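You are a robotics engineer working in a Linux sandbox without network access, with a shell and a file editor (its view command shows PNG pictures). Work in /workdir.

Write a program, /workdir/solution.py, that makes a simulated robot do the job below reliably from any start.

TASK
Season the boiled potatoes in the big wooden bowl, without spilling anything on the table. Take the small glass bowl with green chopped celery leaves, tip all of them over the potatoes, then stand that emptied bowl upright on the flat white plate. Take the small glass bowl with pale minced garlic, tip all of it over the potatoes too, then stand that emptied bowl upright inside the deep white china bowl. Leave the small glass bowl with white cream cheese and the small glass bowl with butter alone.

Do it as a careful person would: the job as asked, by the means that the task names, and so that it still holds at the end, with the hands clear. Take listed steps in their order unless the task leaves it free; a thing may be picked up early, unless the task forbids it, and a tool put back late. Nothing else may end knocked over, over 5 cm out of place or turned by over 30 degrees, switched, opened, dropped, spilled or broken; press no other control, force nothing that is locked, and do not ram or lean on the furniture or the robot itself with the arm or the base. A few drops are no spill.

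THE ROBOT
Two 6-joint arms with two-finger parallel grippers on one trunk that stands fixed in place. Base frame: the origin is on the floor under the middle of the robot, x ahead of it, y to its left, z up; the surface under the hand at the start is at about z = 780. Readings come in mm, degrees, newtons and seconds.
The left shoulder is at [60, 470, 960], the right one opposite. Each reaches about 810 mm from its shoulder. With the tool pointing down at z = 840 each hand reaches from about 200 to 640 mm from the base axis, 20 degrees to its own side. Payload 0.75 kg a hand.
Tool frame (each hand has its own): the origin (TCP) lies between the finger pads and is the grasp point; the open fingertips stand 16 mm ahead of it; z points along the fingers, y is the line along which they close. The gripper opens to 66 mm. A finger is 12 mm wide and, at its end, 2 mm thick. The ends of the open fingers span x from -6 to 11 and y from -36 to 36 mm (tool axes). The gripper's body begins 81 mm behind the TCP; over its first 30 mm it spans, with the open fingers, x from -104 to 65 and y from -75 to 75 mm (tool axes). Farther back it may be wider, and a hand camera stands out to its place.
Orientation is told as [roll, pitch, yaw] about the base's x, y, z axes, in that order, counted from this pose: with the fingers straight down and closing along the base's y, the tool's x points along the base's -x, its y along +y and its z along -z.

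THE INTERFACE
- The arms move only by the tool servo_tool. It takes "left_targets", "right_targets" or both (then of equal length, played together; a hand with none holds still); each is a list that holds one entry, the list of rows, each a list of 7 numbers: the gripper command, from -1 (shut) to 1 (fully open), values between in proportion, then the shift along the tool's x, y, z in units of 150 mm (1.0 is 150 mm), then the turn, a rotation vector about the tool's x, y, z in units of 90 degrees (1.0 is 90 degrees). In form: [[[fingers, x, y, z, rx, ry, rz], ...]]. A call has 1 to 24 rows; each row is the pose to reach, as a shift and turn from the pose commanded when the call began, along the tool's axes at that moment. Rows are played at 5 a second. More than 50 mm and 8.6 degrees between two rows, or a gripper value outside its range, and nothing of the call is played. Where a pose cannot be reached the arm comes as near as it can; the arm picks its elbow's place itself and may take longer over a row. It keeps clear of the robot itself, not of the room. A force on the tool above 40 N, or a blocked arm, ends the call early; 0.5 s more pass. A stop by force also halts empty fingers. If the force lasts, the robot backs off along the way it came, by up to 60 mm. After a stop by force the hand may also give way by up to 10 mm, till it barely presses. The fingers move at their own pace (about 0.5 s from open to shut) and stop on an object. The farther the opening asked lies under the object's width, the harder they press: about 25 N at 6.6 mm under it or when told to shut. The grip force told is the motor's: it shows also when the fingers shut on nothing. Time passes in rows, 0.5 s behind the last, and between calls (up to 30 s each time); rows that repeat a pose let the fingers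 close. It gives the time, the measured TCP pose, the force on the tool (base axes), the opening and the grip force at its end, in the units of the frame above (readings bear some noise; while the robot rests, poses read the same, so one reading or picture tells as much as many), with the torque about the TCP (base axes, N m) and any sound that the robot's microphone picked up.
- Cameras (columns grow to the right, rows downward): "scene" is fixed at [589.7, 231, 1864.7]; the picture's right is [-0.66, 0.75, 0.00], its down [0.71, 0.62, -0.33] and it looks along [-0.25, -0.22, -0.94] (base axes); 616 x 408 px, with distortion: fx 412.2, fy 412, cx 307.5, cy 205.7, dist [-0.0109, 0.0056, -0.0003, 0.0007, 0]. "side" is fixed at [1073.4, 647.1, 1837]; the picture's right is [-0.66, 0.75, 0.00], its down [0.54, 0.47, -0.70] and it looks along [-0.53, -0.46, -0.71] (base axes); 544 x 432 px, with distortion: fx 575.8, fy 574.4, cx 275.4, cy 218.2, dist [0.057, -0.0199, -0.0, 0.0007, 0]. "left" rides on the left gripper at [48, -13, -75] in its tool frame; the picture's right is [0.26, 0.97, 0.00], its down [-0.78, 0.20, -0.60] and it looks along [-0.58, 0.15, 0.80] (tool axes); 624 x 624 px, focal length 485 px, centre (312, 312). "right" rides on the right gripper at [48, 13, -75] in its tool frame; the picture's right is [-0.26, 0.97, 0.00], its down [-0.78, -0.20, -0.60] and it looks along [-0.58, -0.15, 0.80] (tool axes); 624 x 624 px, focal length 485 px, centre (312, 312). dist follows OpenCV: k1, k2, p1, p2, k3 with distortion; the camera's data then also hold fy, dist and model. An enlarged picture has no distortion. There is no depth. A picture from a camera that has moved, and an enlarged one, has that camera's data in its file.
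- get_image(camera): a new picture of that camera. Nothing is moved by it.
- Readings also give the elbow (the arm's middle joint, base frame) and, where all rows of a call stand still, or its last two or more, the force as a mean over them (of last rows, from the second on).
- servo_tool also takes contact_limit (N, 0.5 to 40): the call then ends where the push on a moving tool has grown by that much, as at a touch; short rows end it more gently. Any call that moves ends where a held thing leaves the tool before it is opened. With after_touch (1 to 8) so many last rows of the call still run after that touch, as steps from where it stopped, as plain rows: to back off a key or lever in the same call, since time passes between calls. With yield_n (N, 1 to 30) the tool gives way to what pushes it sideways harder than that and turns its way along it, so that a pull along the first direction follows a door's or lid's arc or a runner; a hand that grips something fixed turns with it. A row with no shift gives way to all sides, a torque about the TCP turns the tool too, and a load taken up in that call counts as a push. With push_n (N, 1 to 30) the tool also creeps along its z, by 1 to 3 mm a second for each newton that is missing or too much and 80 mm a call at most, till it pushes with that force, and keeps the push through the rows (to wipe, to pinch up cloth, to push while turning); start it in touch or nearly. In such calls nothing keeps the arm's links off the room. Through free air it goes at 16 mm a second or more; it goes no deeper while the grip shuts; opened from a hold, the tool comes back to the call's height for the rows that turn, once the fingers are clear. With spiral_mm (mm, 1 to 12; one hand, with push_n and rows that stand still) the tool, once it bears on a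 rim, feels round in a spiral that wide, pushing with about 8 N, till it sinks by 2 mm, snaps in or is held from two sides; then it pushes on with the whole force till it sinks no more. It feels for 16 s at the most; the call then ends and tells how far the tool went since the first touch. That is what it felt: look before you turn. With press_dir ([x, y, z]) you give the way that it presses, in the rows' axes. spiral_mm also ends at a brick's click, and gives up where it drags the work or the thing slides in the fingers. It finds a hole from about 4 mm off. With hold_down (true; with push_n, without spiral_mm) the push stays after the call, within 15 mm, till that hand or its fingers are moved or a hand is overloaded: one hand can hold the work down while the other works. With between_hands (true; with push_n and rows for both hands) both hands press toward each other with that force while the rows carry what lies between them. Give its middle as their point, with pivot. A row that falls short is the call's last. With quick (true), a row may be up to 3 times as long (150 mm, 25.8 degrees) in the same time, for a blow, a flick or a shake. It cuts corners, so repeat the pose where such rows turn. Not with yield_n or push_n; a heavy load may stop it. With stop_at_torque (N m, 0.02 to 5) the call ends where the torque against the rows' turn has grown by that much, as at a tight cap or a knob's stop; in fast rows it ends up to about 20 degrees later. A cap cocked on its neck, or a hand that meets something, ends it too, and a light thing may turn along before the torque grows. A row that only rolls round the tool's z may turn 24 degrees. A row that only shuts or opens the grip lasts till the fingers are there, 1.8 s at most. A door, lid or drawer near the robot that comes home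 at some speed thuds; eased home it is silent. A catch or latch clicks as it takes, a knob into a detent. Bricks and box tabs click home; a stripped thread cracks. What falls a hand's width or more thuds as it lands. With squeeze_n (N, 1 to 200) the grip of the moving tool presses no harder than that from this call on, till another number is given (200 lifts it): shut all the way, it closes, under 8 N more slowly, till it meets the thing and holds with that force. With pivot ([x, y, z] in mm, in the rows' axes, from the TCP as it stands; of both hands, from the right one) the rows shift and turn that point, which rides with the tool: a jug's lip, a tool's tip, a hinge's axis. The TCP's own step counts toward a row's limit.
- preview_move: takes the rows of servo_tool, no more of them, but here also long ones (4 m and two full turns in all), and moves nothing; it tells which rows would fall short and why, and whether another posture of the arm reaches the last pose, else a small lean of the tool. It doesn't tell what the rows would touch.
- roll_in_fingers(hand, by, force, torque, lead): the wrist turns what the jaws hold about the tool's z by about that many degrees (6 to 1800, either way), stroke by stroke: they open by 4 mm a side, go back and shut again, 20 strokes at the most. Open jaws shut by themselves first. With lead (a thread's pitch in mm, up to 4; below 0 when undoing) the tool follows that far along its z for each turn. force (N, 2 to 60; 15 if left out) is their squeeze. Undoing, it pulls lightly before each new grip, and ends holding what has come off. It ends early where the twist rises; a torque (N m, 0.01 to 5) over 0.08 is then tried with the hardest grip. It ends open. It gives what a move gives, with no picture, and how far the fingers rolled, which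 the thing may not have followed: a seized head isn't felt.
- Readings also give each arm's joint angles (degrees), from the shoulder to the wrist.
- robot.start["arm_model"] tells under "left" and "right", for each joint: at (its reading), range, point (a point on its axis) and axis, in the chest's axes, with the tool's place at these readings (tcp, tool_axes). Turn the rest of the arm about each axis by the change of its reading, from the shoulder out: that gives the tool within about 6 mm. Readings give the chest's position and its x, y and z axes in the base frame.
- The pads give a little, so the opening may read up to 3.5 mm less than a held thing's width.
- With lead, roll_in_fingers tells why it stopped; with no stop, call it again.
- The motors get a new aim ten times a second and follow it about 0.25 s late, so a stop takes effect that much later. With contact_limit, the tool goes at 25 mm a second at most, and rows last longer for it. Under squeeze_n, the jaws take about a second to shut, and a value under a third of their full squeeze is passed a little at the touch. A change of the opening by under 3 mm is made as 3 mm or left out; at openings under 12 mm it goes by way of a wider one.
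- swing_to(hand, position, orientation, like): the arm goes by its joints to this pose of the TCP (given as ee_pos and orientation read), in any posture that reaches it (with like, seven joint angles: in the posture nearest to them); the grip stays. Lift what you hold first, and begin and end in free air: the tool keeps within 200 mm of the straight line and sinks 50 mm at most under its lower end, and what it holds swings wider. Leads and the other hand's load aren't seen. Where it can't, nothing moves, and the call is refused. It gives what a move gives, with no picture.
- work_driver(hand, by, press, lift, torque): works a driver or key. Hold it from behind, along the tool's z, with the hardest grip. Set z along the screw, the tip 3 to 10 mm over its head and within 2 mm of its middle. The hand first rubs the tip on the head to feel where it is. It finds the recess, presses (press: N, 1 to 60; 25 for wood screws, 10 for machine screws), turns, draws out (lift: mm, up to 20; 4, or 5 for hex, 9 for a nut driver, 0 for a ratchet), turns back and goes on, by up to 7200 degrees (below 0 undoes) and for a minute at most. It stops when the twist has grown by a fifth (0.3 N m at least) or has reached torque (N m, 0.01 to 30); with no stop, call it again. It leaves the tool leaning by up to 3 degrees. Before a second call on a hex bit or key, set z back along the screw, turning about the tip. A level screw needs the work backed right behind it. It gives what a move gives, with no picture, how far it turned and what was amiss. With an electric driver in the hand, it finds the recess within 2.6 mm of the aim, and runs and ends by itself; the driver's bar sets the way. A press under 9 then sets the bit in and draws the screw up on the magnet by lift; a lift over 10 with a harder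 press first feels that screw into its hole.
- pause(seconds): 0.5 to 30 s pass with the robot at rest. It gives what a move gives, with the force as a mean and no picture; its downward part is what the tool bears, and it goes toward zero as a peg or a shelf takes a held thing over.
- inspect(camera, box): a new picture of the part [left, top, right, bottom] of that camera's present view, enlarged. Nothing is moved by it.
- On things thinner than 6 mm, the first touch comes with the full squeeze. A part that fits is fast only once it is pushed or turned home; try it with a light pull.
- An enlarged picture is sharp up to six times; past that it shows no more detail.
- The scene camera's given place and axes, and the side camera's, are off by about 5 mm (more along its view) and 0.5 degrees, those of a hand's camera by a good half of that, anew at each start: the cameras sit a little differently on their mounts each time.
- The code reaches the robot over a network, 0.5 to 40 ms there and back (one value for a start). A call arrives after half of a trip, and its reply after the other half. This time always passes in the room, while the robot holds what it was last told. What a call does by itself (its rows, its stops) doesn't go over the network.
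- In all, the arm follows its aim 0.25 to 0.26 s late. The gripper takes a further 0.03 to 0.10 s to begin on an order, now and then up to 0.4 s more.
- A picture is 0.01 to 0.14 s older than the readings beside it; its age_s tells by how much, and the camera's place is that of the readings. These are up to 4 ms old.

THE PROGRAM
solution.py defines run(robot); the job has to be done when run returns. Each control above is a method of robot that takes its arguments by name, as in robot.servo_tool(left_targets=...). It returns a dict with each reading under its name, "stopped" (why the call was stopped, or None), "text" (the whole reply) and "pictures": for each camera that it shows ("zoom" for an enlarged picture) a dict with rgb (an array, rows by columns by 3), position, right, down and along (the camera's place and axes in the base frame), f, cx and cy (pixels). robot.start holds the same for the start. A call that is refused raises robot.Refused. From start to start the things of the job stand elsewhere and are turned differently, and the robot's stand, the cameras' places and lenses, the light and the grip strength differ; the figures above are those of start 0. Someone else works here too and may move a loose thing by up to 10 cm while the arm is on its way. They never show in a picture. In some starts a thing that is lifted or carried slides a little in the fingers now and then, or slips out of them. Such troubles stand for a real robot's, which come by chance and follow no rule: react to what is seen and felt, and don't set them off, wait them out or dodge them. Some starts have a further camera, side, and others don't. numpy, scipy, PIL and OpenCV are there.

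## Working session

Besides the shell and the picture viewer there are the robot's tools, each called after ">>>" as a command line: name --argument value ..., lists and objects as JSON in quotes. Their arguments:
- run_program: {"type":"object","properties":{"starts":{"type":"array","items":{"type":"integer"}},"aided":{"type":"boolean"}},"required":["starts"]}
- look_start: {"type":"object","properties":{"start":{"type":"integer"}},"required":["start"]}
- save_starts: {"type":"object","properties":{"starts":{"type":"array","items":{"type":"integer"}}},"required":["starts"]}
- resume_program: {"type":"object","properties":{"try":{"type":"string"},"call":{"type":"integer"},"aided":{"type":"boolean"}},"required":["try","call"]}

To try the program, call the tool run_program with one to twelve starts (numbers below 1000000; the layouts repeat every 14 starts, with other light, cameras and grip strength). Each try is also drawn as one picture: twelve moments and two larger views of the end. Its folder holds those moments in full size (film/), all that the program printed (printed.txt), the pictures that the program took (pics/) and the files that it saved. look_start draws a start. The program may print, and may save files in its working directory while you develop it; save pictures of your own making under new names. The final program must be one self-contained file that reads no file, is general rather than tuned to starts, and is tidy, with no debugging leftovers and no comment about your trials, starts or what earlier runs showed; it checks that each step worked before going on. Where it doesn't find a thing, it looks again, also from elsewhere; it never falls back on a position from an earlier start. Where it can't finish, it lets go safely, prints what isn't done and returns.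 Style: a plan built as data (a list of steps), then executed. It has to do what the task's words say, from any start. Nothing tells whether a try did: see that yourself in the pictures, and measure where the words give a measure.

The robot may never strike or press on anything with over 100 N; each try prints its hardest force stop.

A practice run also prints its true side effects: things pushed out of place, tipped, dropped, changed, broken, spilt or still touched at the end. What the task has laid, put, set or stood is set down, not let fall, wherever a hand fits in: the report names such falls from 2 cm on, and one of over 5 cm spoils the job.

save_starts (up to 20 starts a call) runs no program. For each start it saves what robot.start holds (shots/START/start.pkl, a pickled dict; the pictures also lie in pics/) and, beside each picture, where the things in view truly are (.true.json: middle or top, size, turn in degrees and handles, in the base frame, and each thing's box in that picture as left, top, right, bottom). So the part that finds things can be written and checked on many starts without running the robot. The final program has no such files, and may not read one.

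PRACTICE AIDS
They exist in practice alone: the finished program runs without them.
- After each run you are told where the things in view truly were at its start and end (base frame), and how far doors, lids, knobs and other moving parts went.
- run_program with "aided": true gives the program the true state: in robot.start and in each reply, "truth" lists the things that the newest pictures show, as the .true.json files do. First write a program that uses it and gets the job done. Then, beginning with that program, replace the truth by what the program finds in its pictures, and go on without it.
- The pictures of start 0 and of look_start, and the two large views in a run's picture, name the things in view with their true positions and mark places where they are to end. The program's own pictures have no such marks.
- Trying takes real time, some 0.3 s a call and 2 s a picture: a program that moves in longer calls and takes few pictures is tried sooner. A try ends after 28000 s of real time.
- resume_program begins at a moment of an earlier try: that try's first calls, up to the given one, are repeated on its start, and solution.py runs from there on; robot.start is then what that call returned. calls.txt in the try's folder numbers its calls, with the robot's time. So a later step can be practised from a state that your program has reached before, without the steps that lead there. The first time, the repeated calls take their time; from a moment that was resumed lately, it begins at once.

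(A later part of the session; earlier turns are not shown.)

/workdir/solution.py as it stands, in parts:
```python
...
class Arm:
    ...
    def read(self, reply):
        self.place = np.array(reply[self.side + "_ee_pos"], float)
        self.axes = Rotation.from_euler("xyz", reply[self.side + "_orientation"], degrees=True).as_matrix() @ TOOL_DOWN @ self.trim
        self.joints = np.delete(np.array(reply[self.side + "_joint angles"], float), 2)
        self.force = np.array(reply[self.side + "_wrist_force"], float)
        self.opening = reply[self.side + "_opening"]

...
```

View /workdir/tmp/b.png

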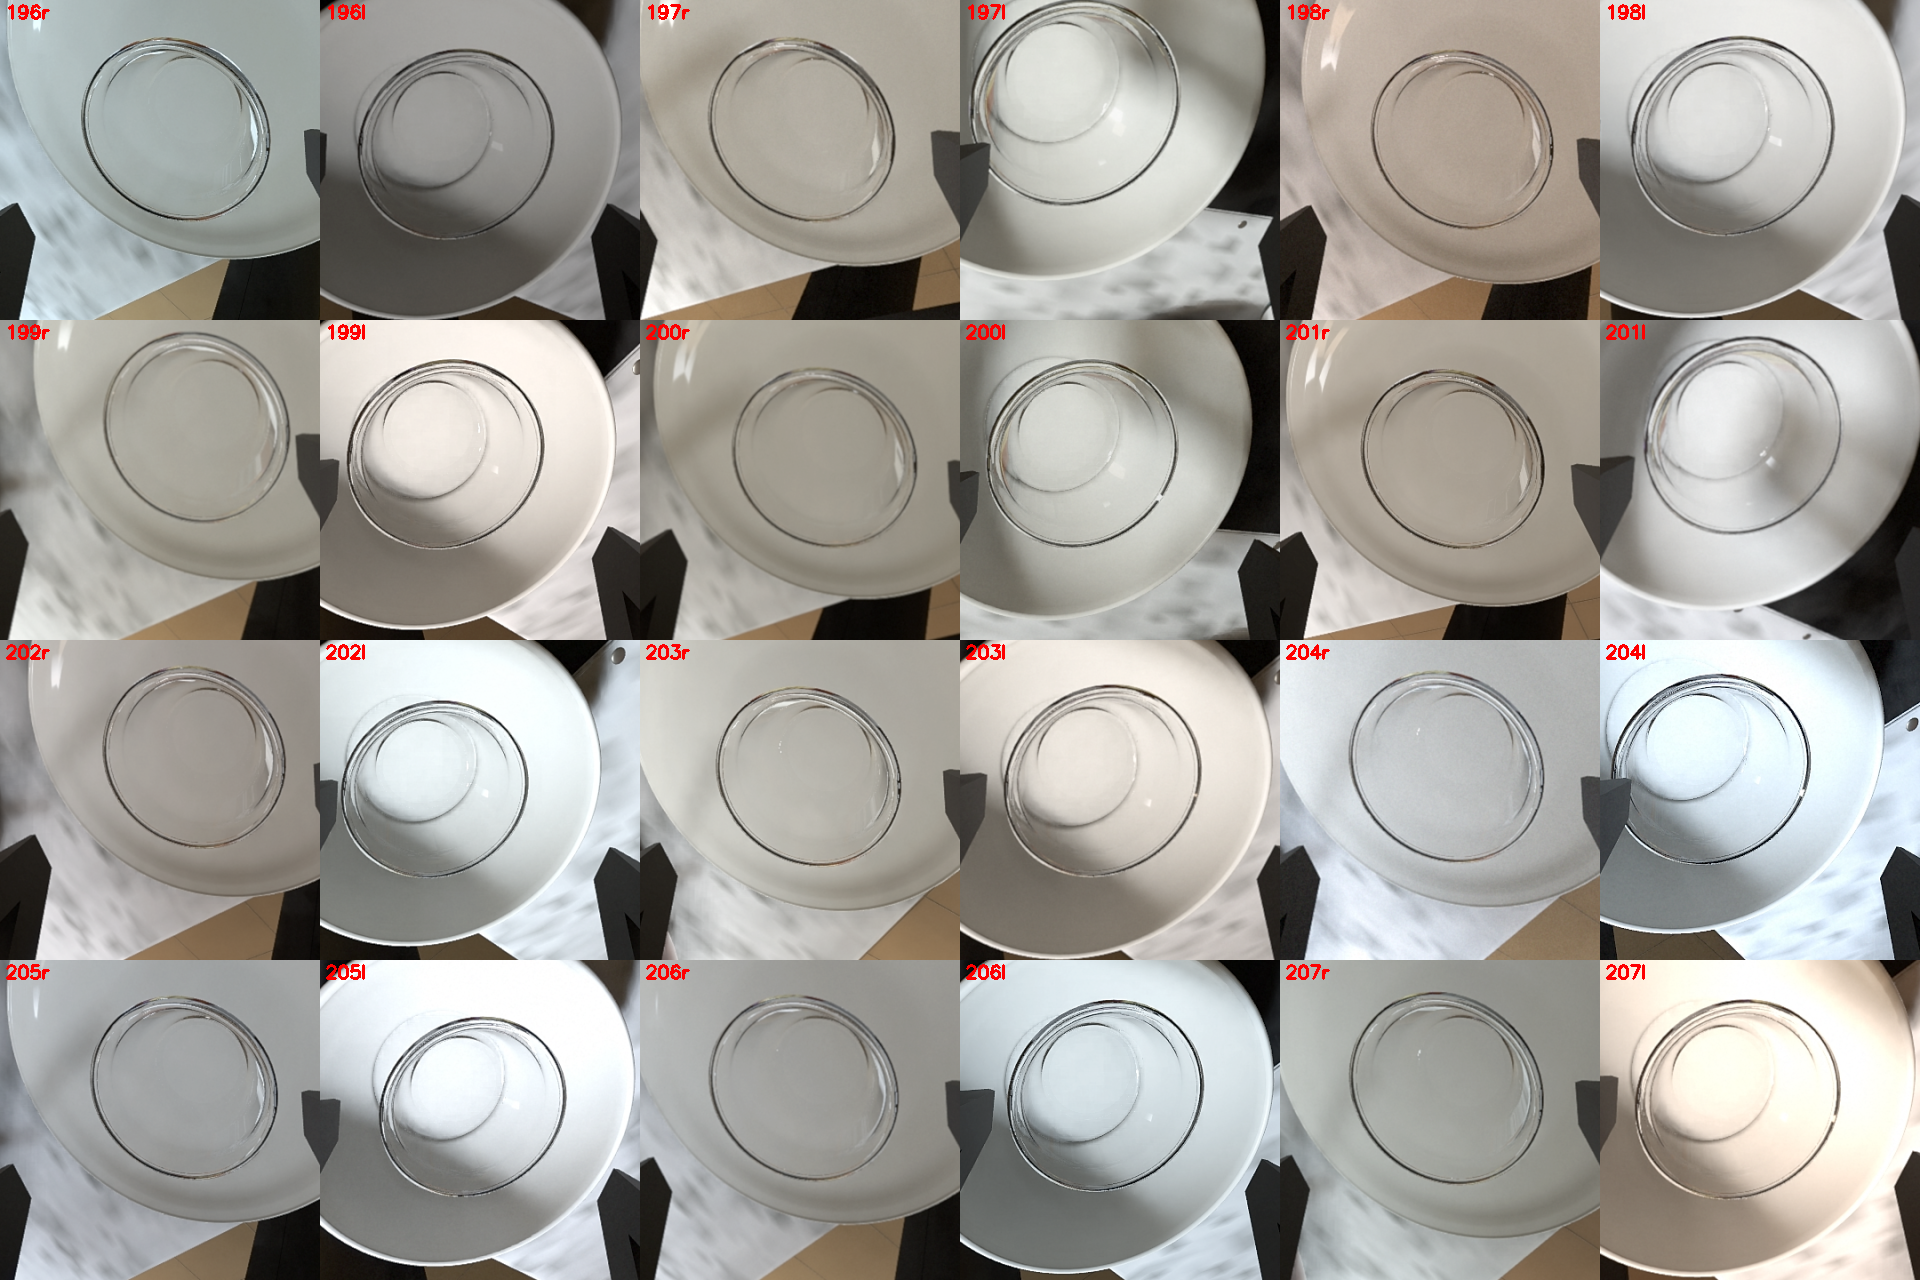

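View /workdir/tmp/a.png

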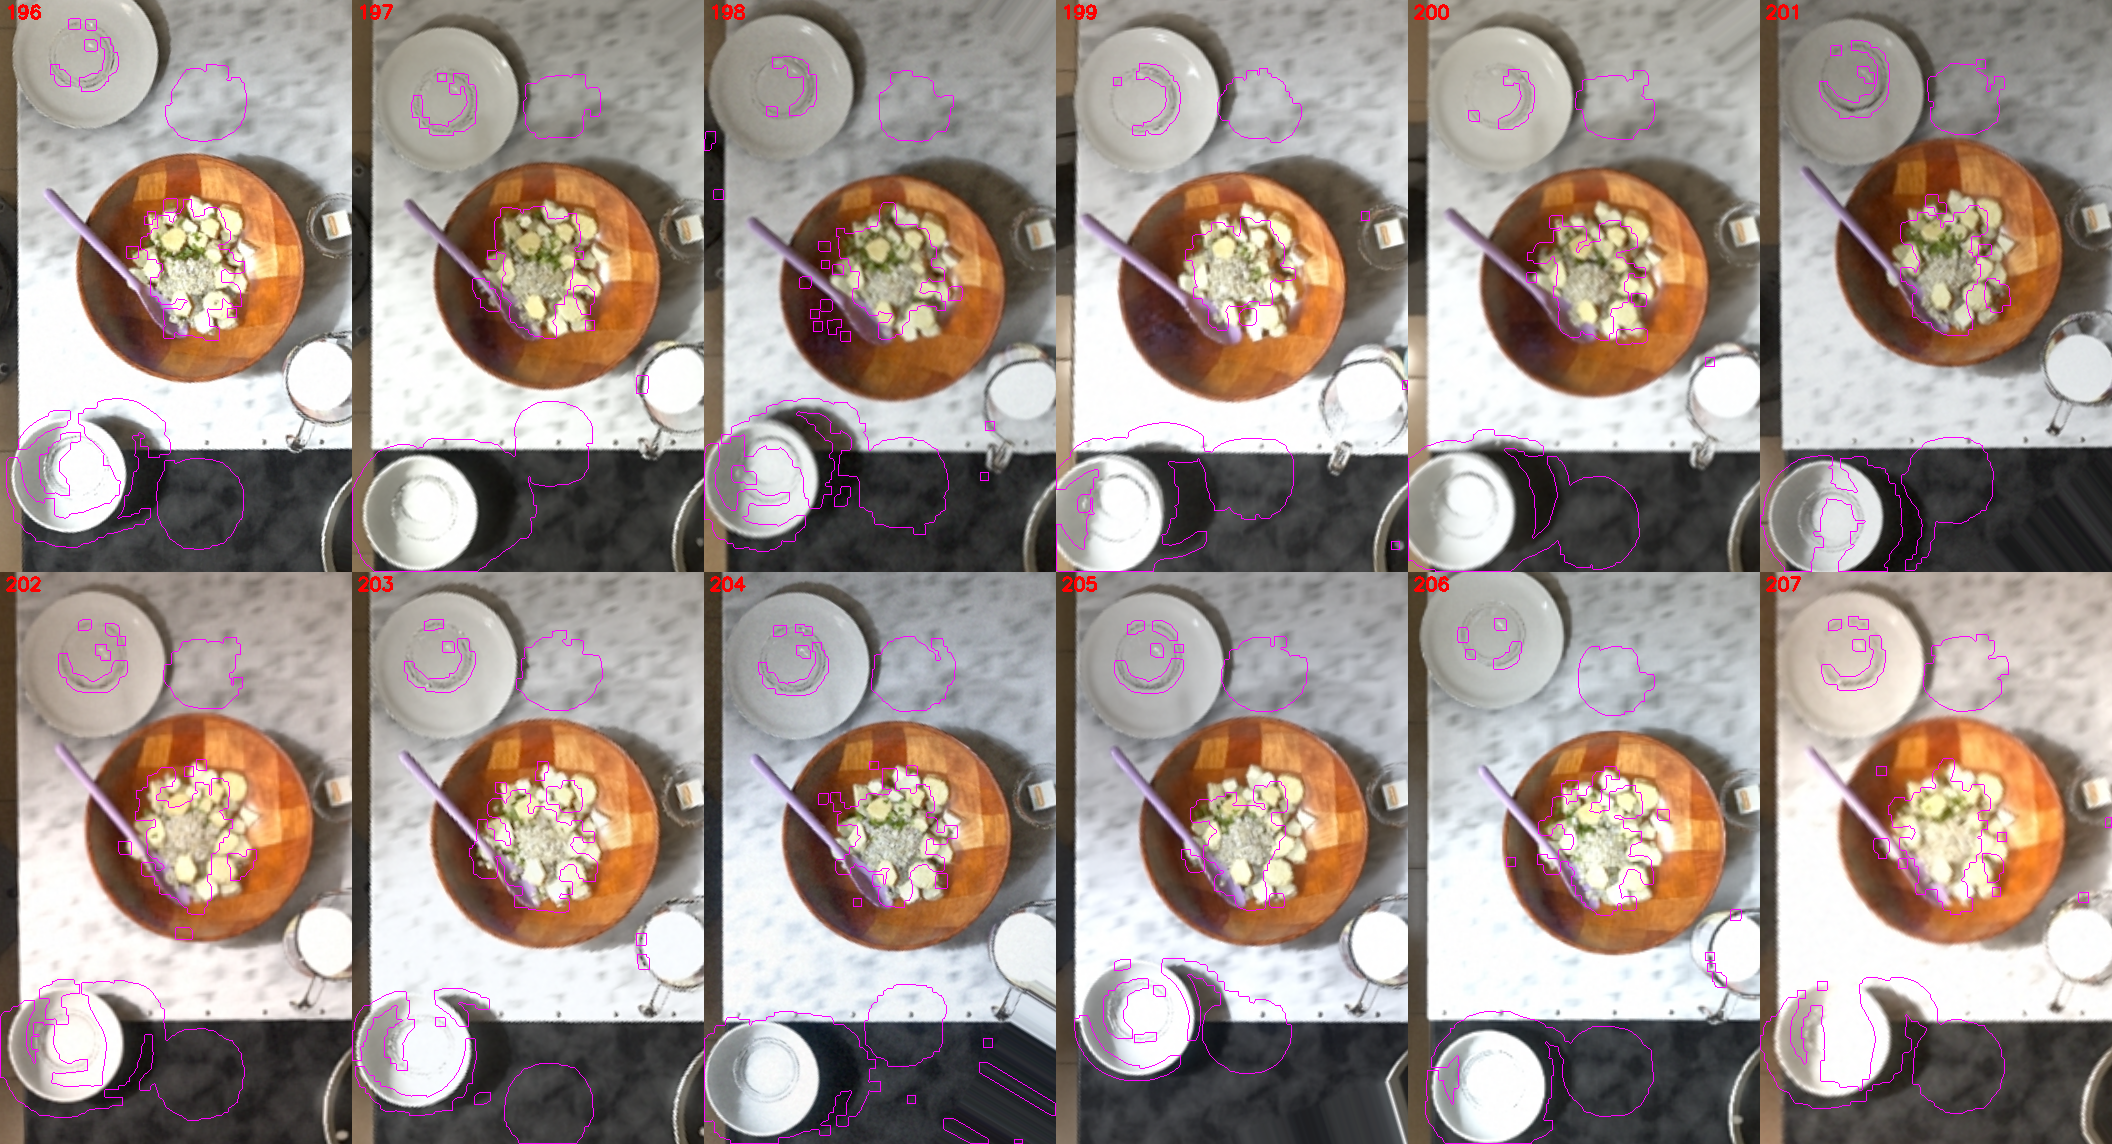

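View /workdir/tmp/c.png

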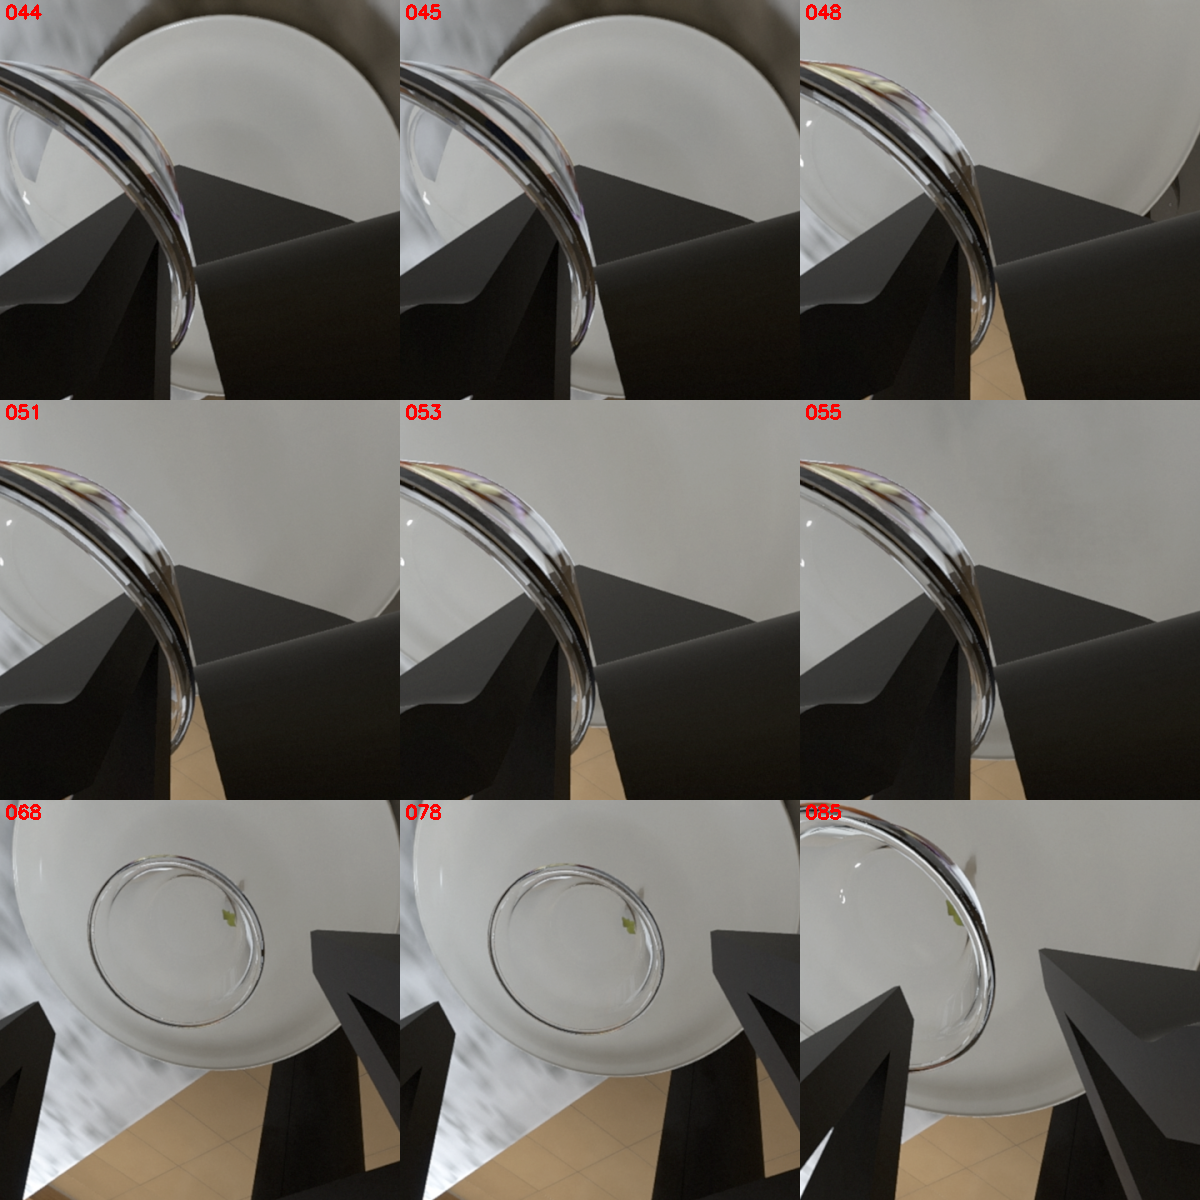

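```bash
cd /workdir && cmp solution.py dev/final_123.py && echo same; grep -nE "open\(|pickle|truth|imwrite|start [0-9]|trial|TODO|debug|sleep" solution.py; grep -n "print(" solution.py; python3 -m pyflakes solution.py 2>&1 | head; python3 - <<'E'
import re,collections
s=open('/workdir/solution.py').read()
names=set(re.findall(r'^\s*def (\w+)',s,re.M))|set(re.findall(r'\b([A-Z][A-Z_]{2,})\b',s))
print([n for n in names if len(re.findall(r'\b'+n+r'\b',s))<2])
E
```

```text
same
1167:        print(f"Trouble: {trouble}.")
1184:    print(f"Not done: {'; '.join(undone)}." if undone else "Both bowls are emptied over the potatoes and stand in their places.")
python3.13: No module named pyflakes
['MORPH_ELLIPSE', 'BORDER_REPLICATE', 'INTER_NEAREST', 'ZYZ', 'INTER_LINEAR']
```

View /workdir/runs/124_start207/film.png

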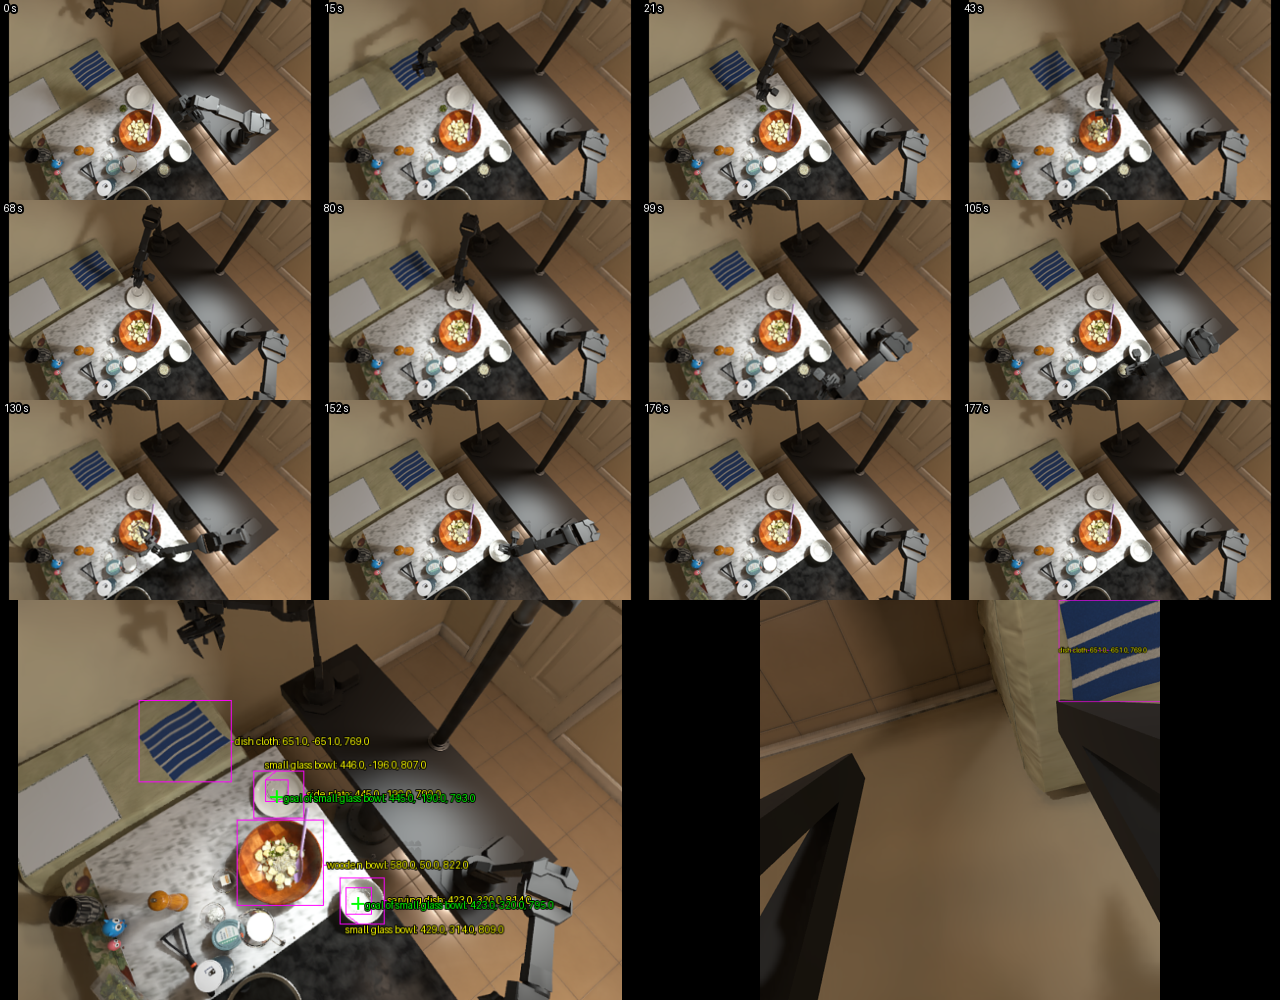

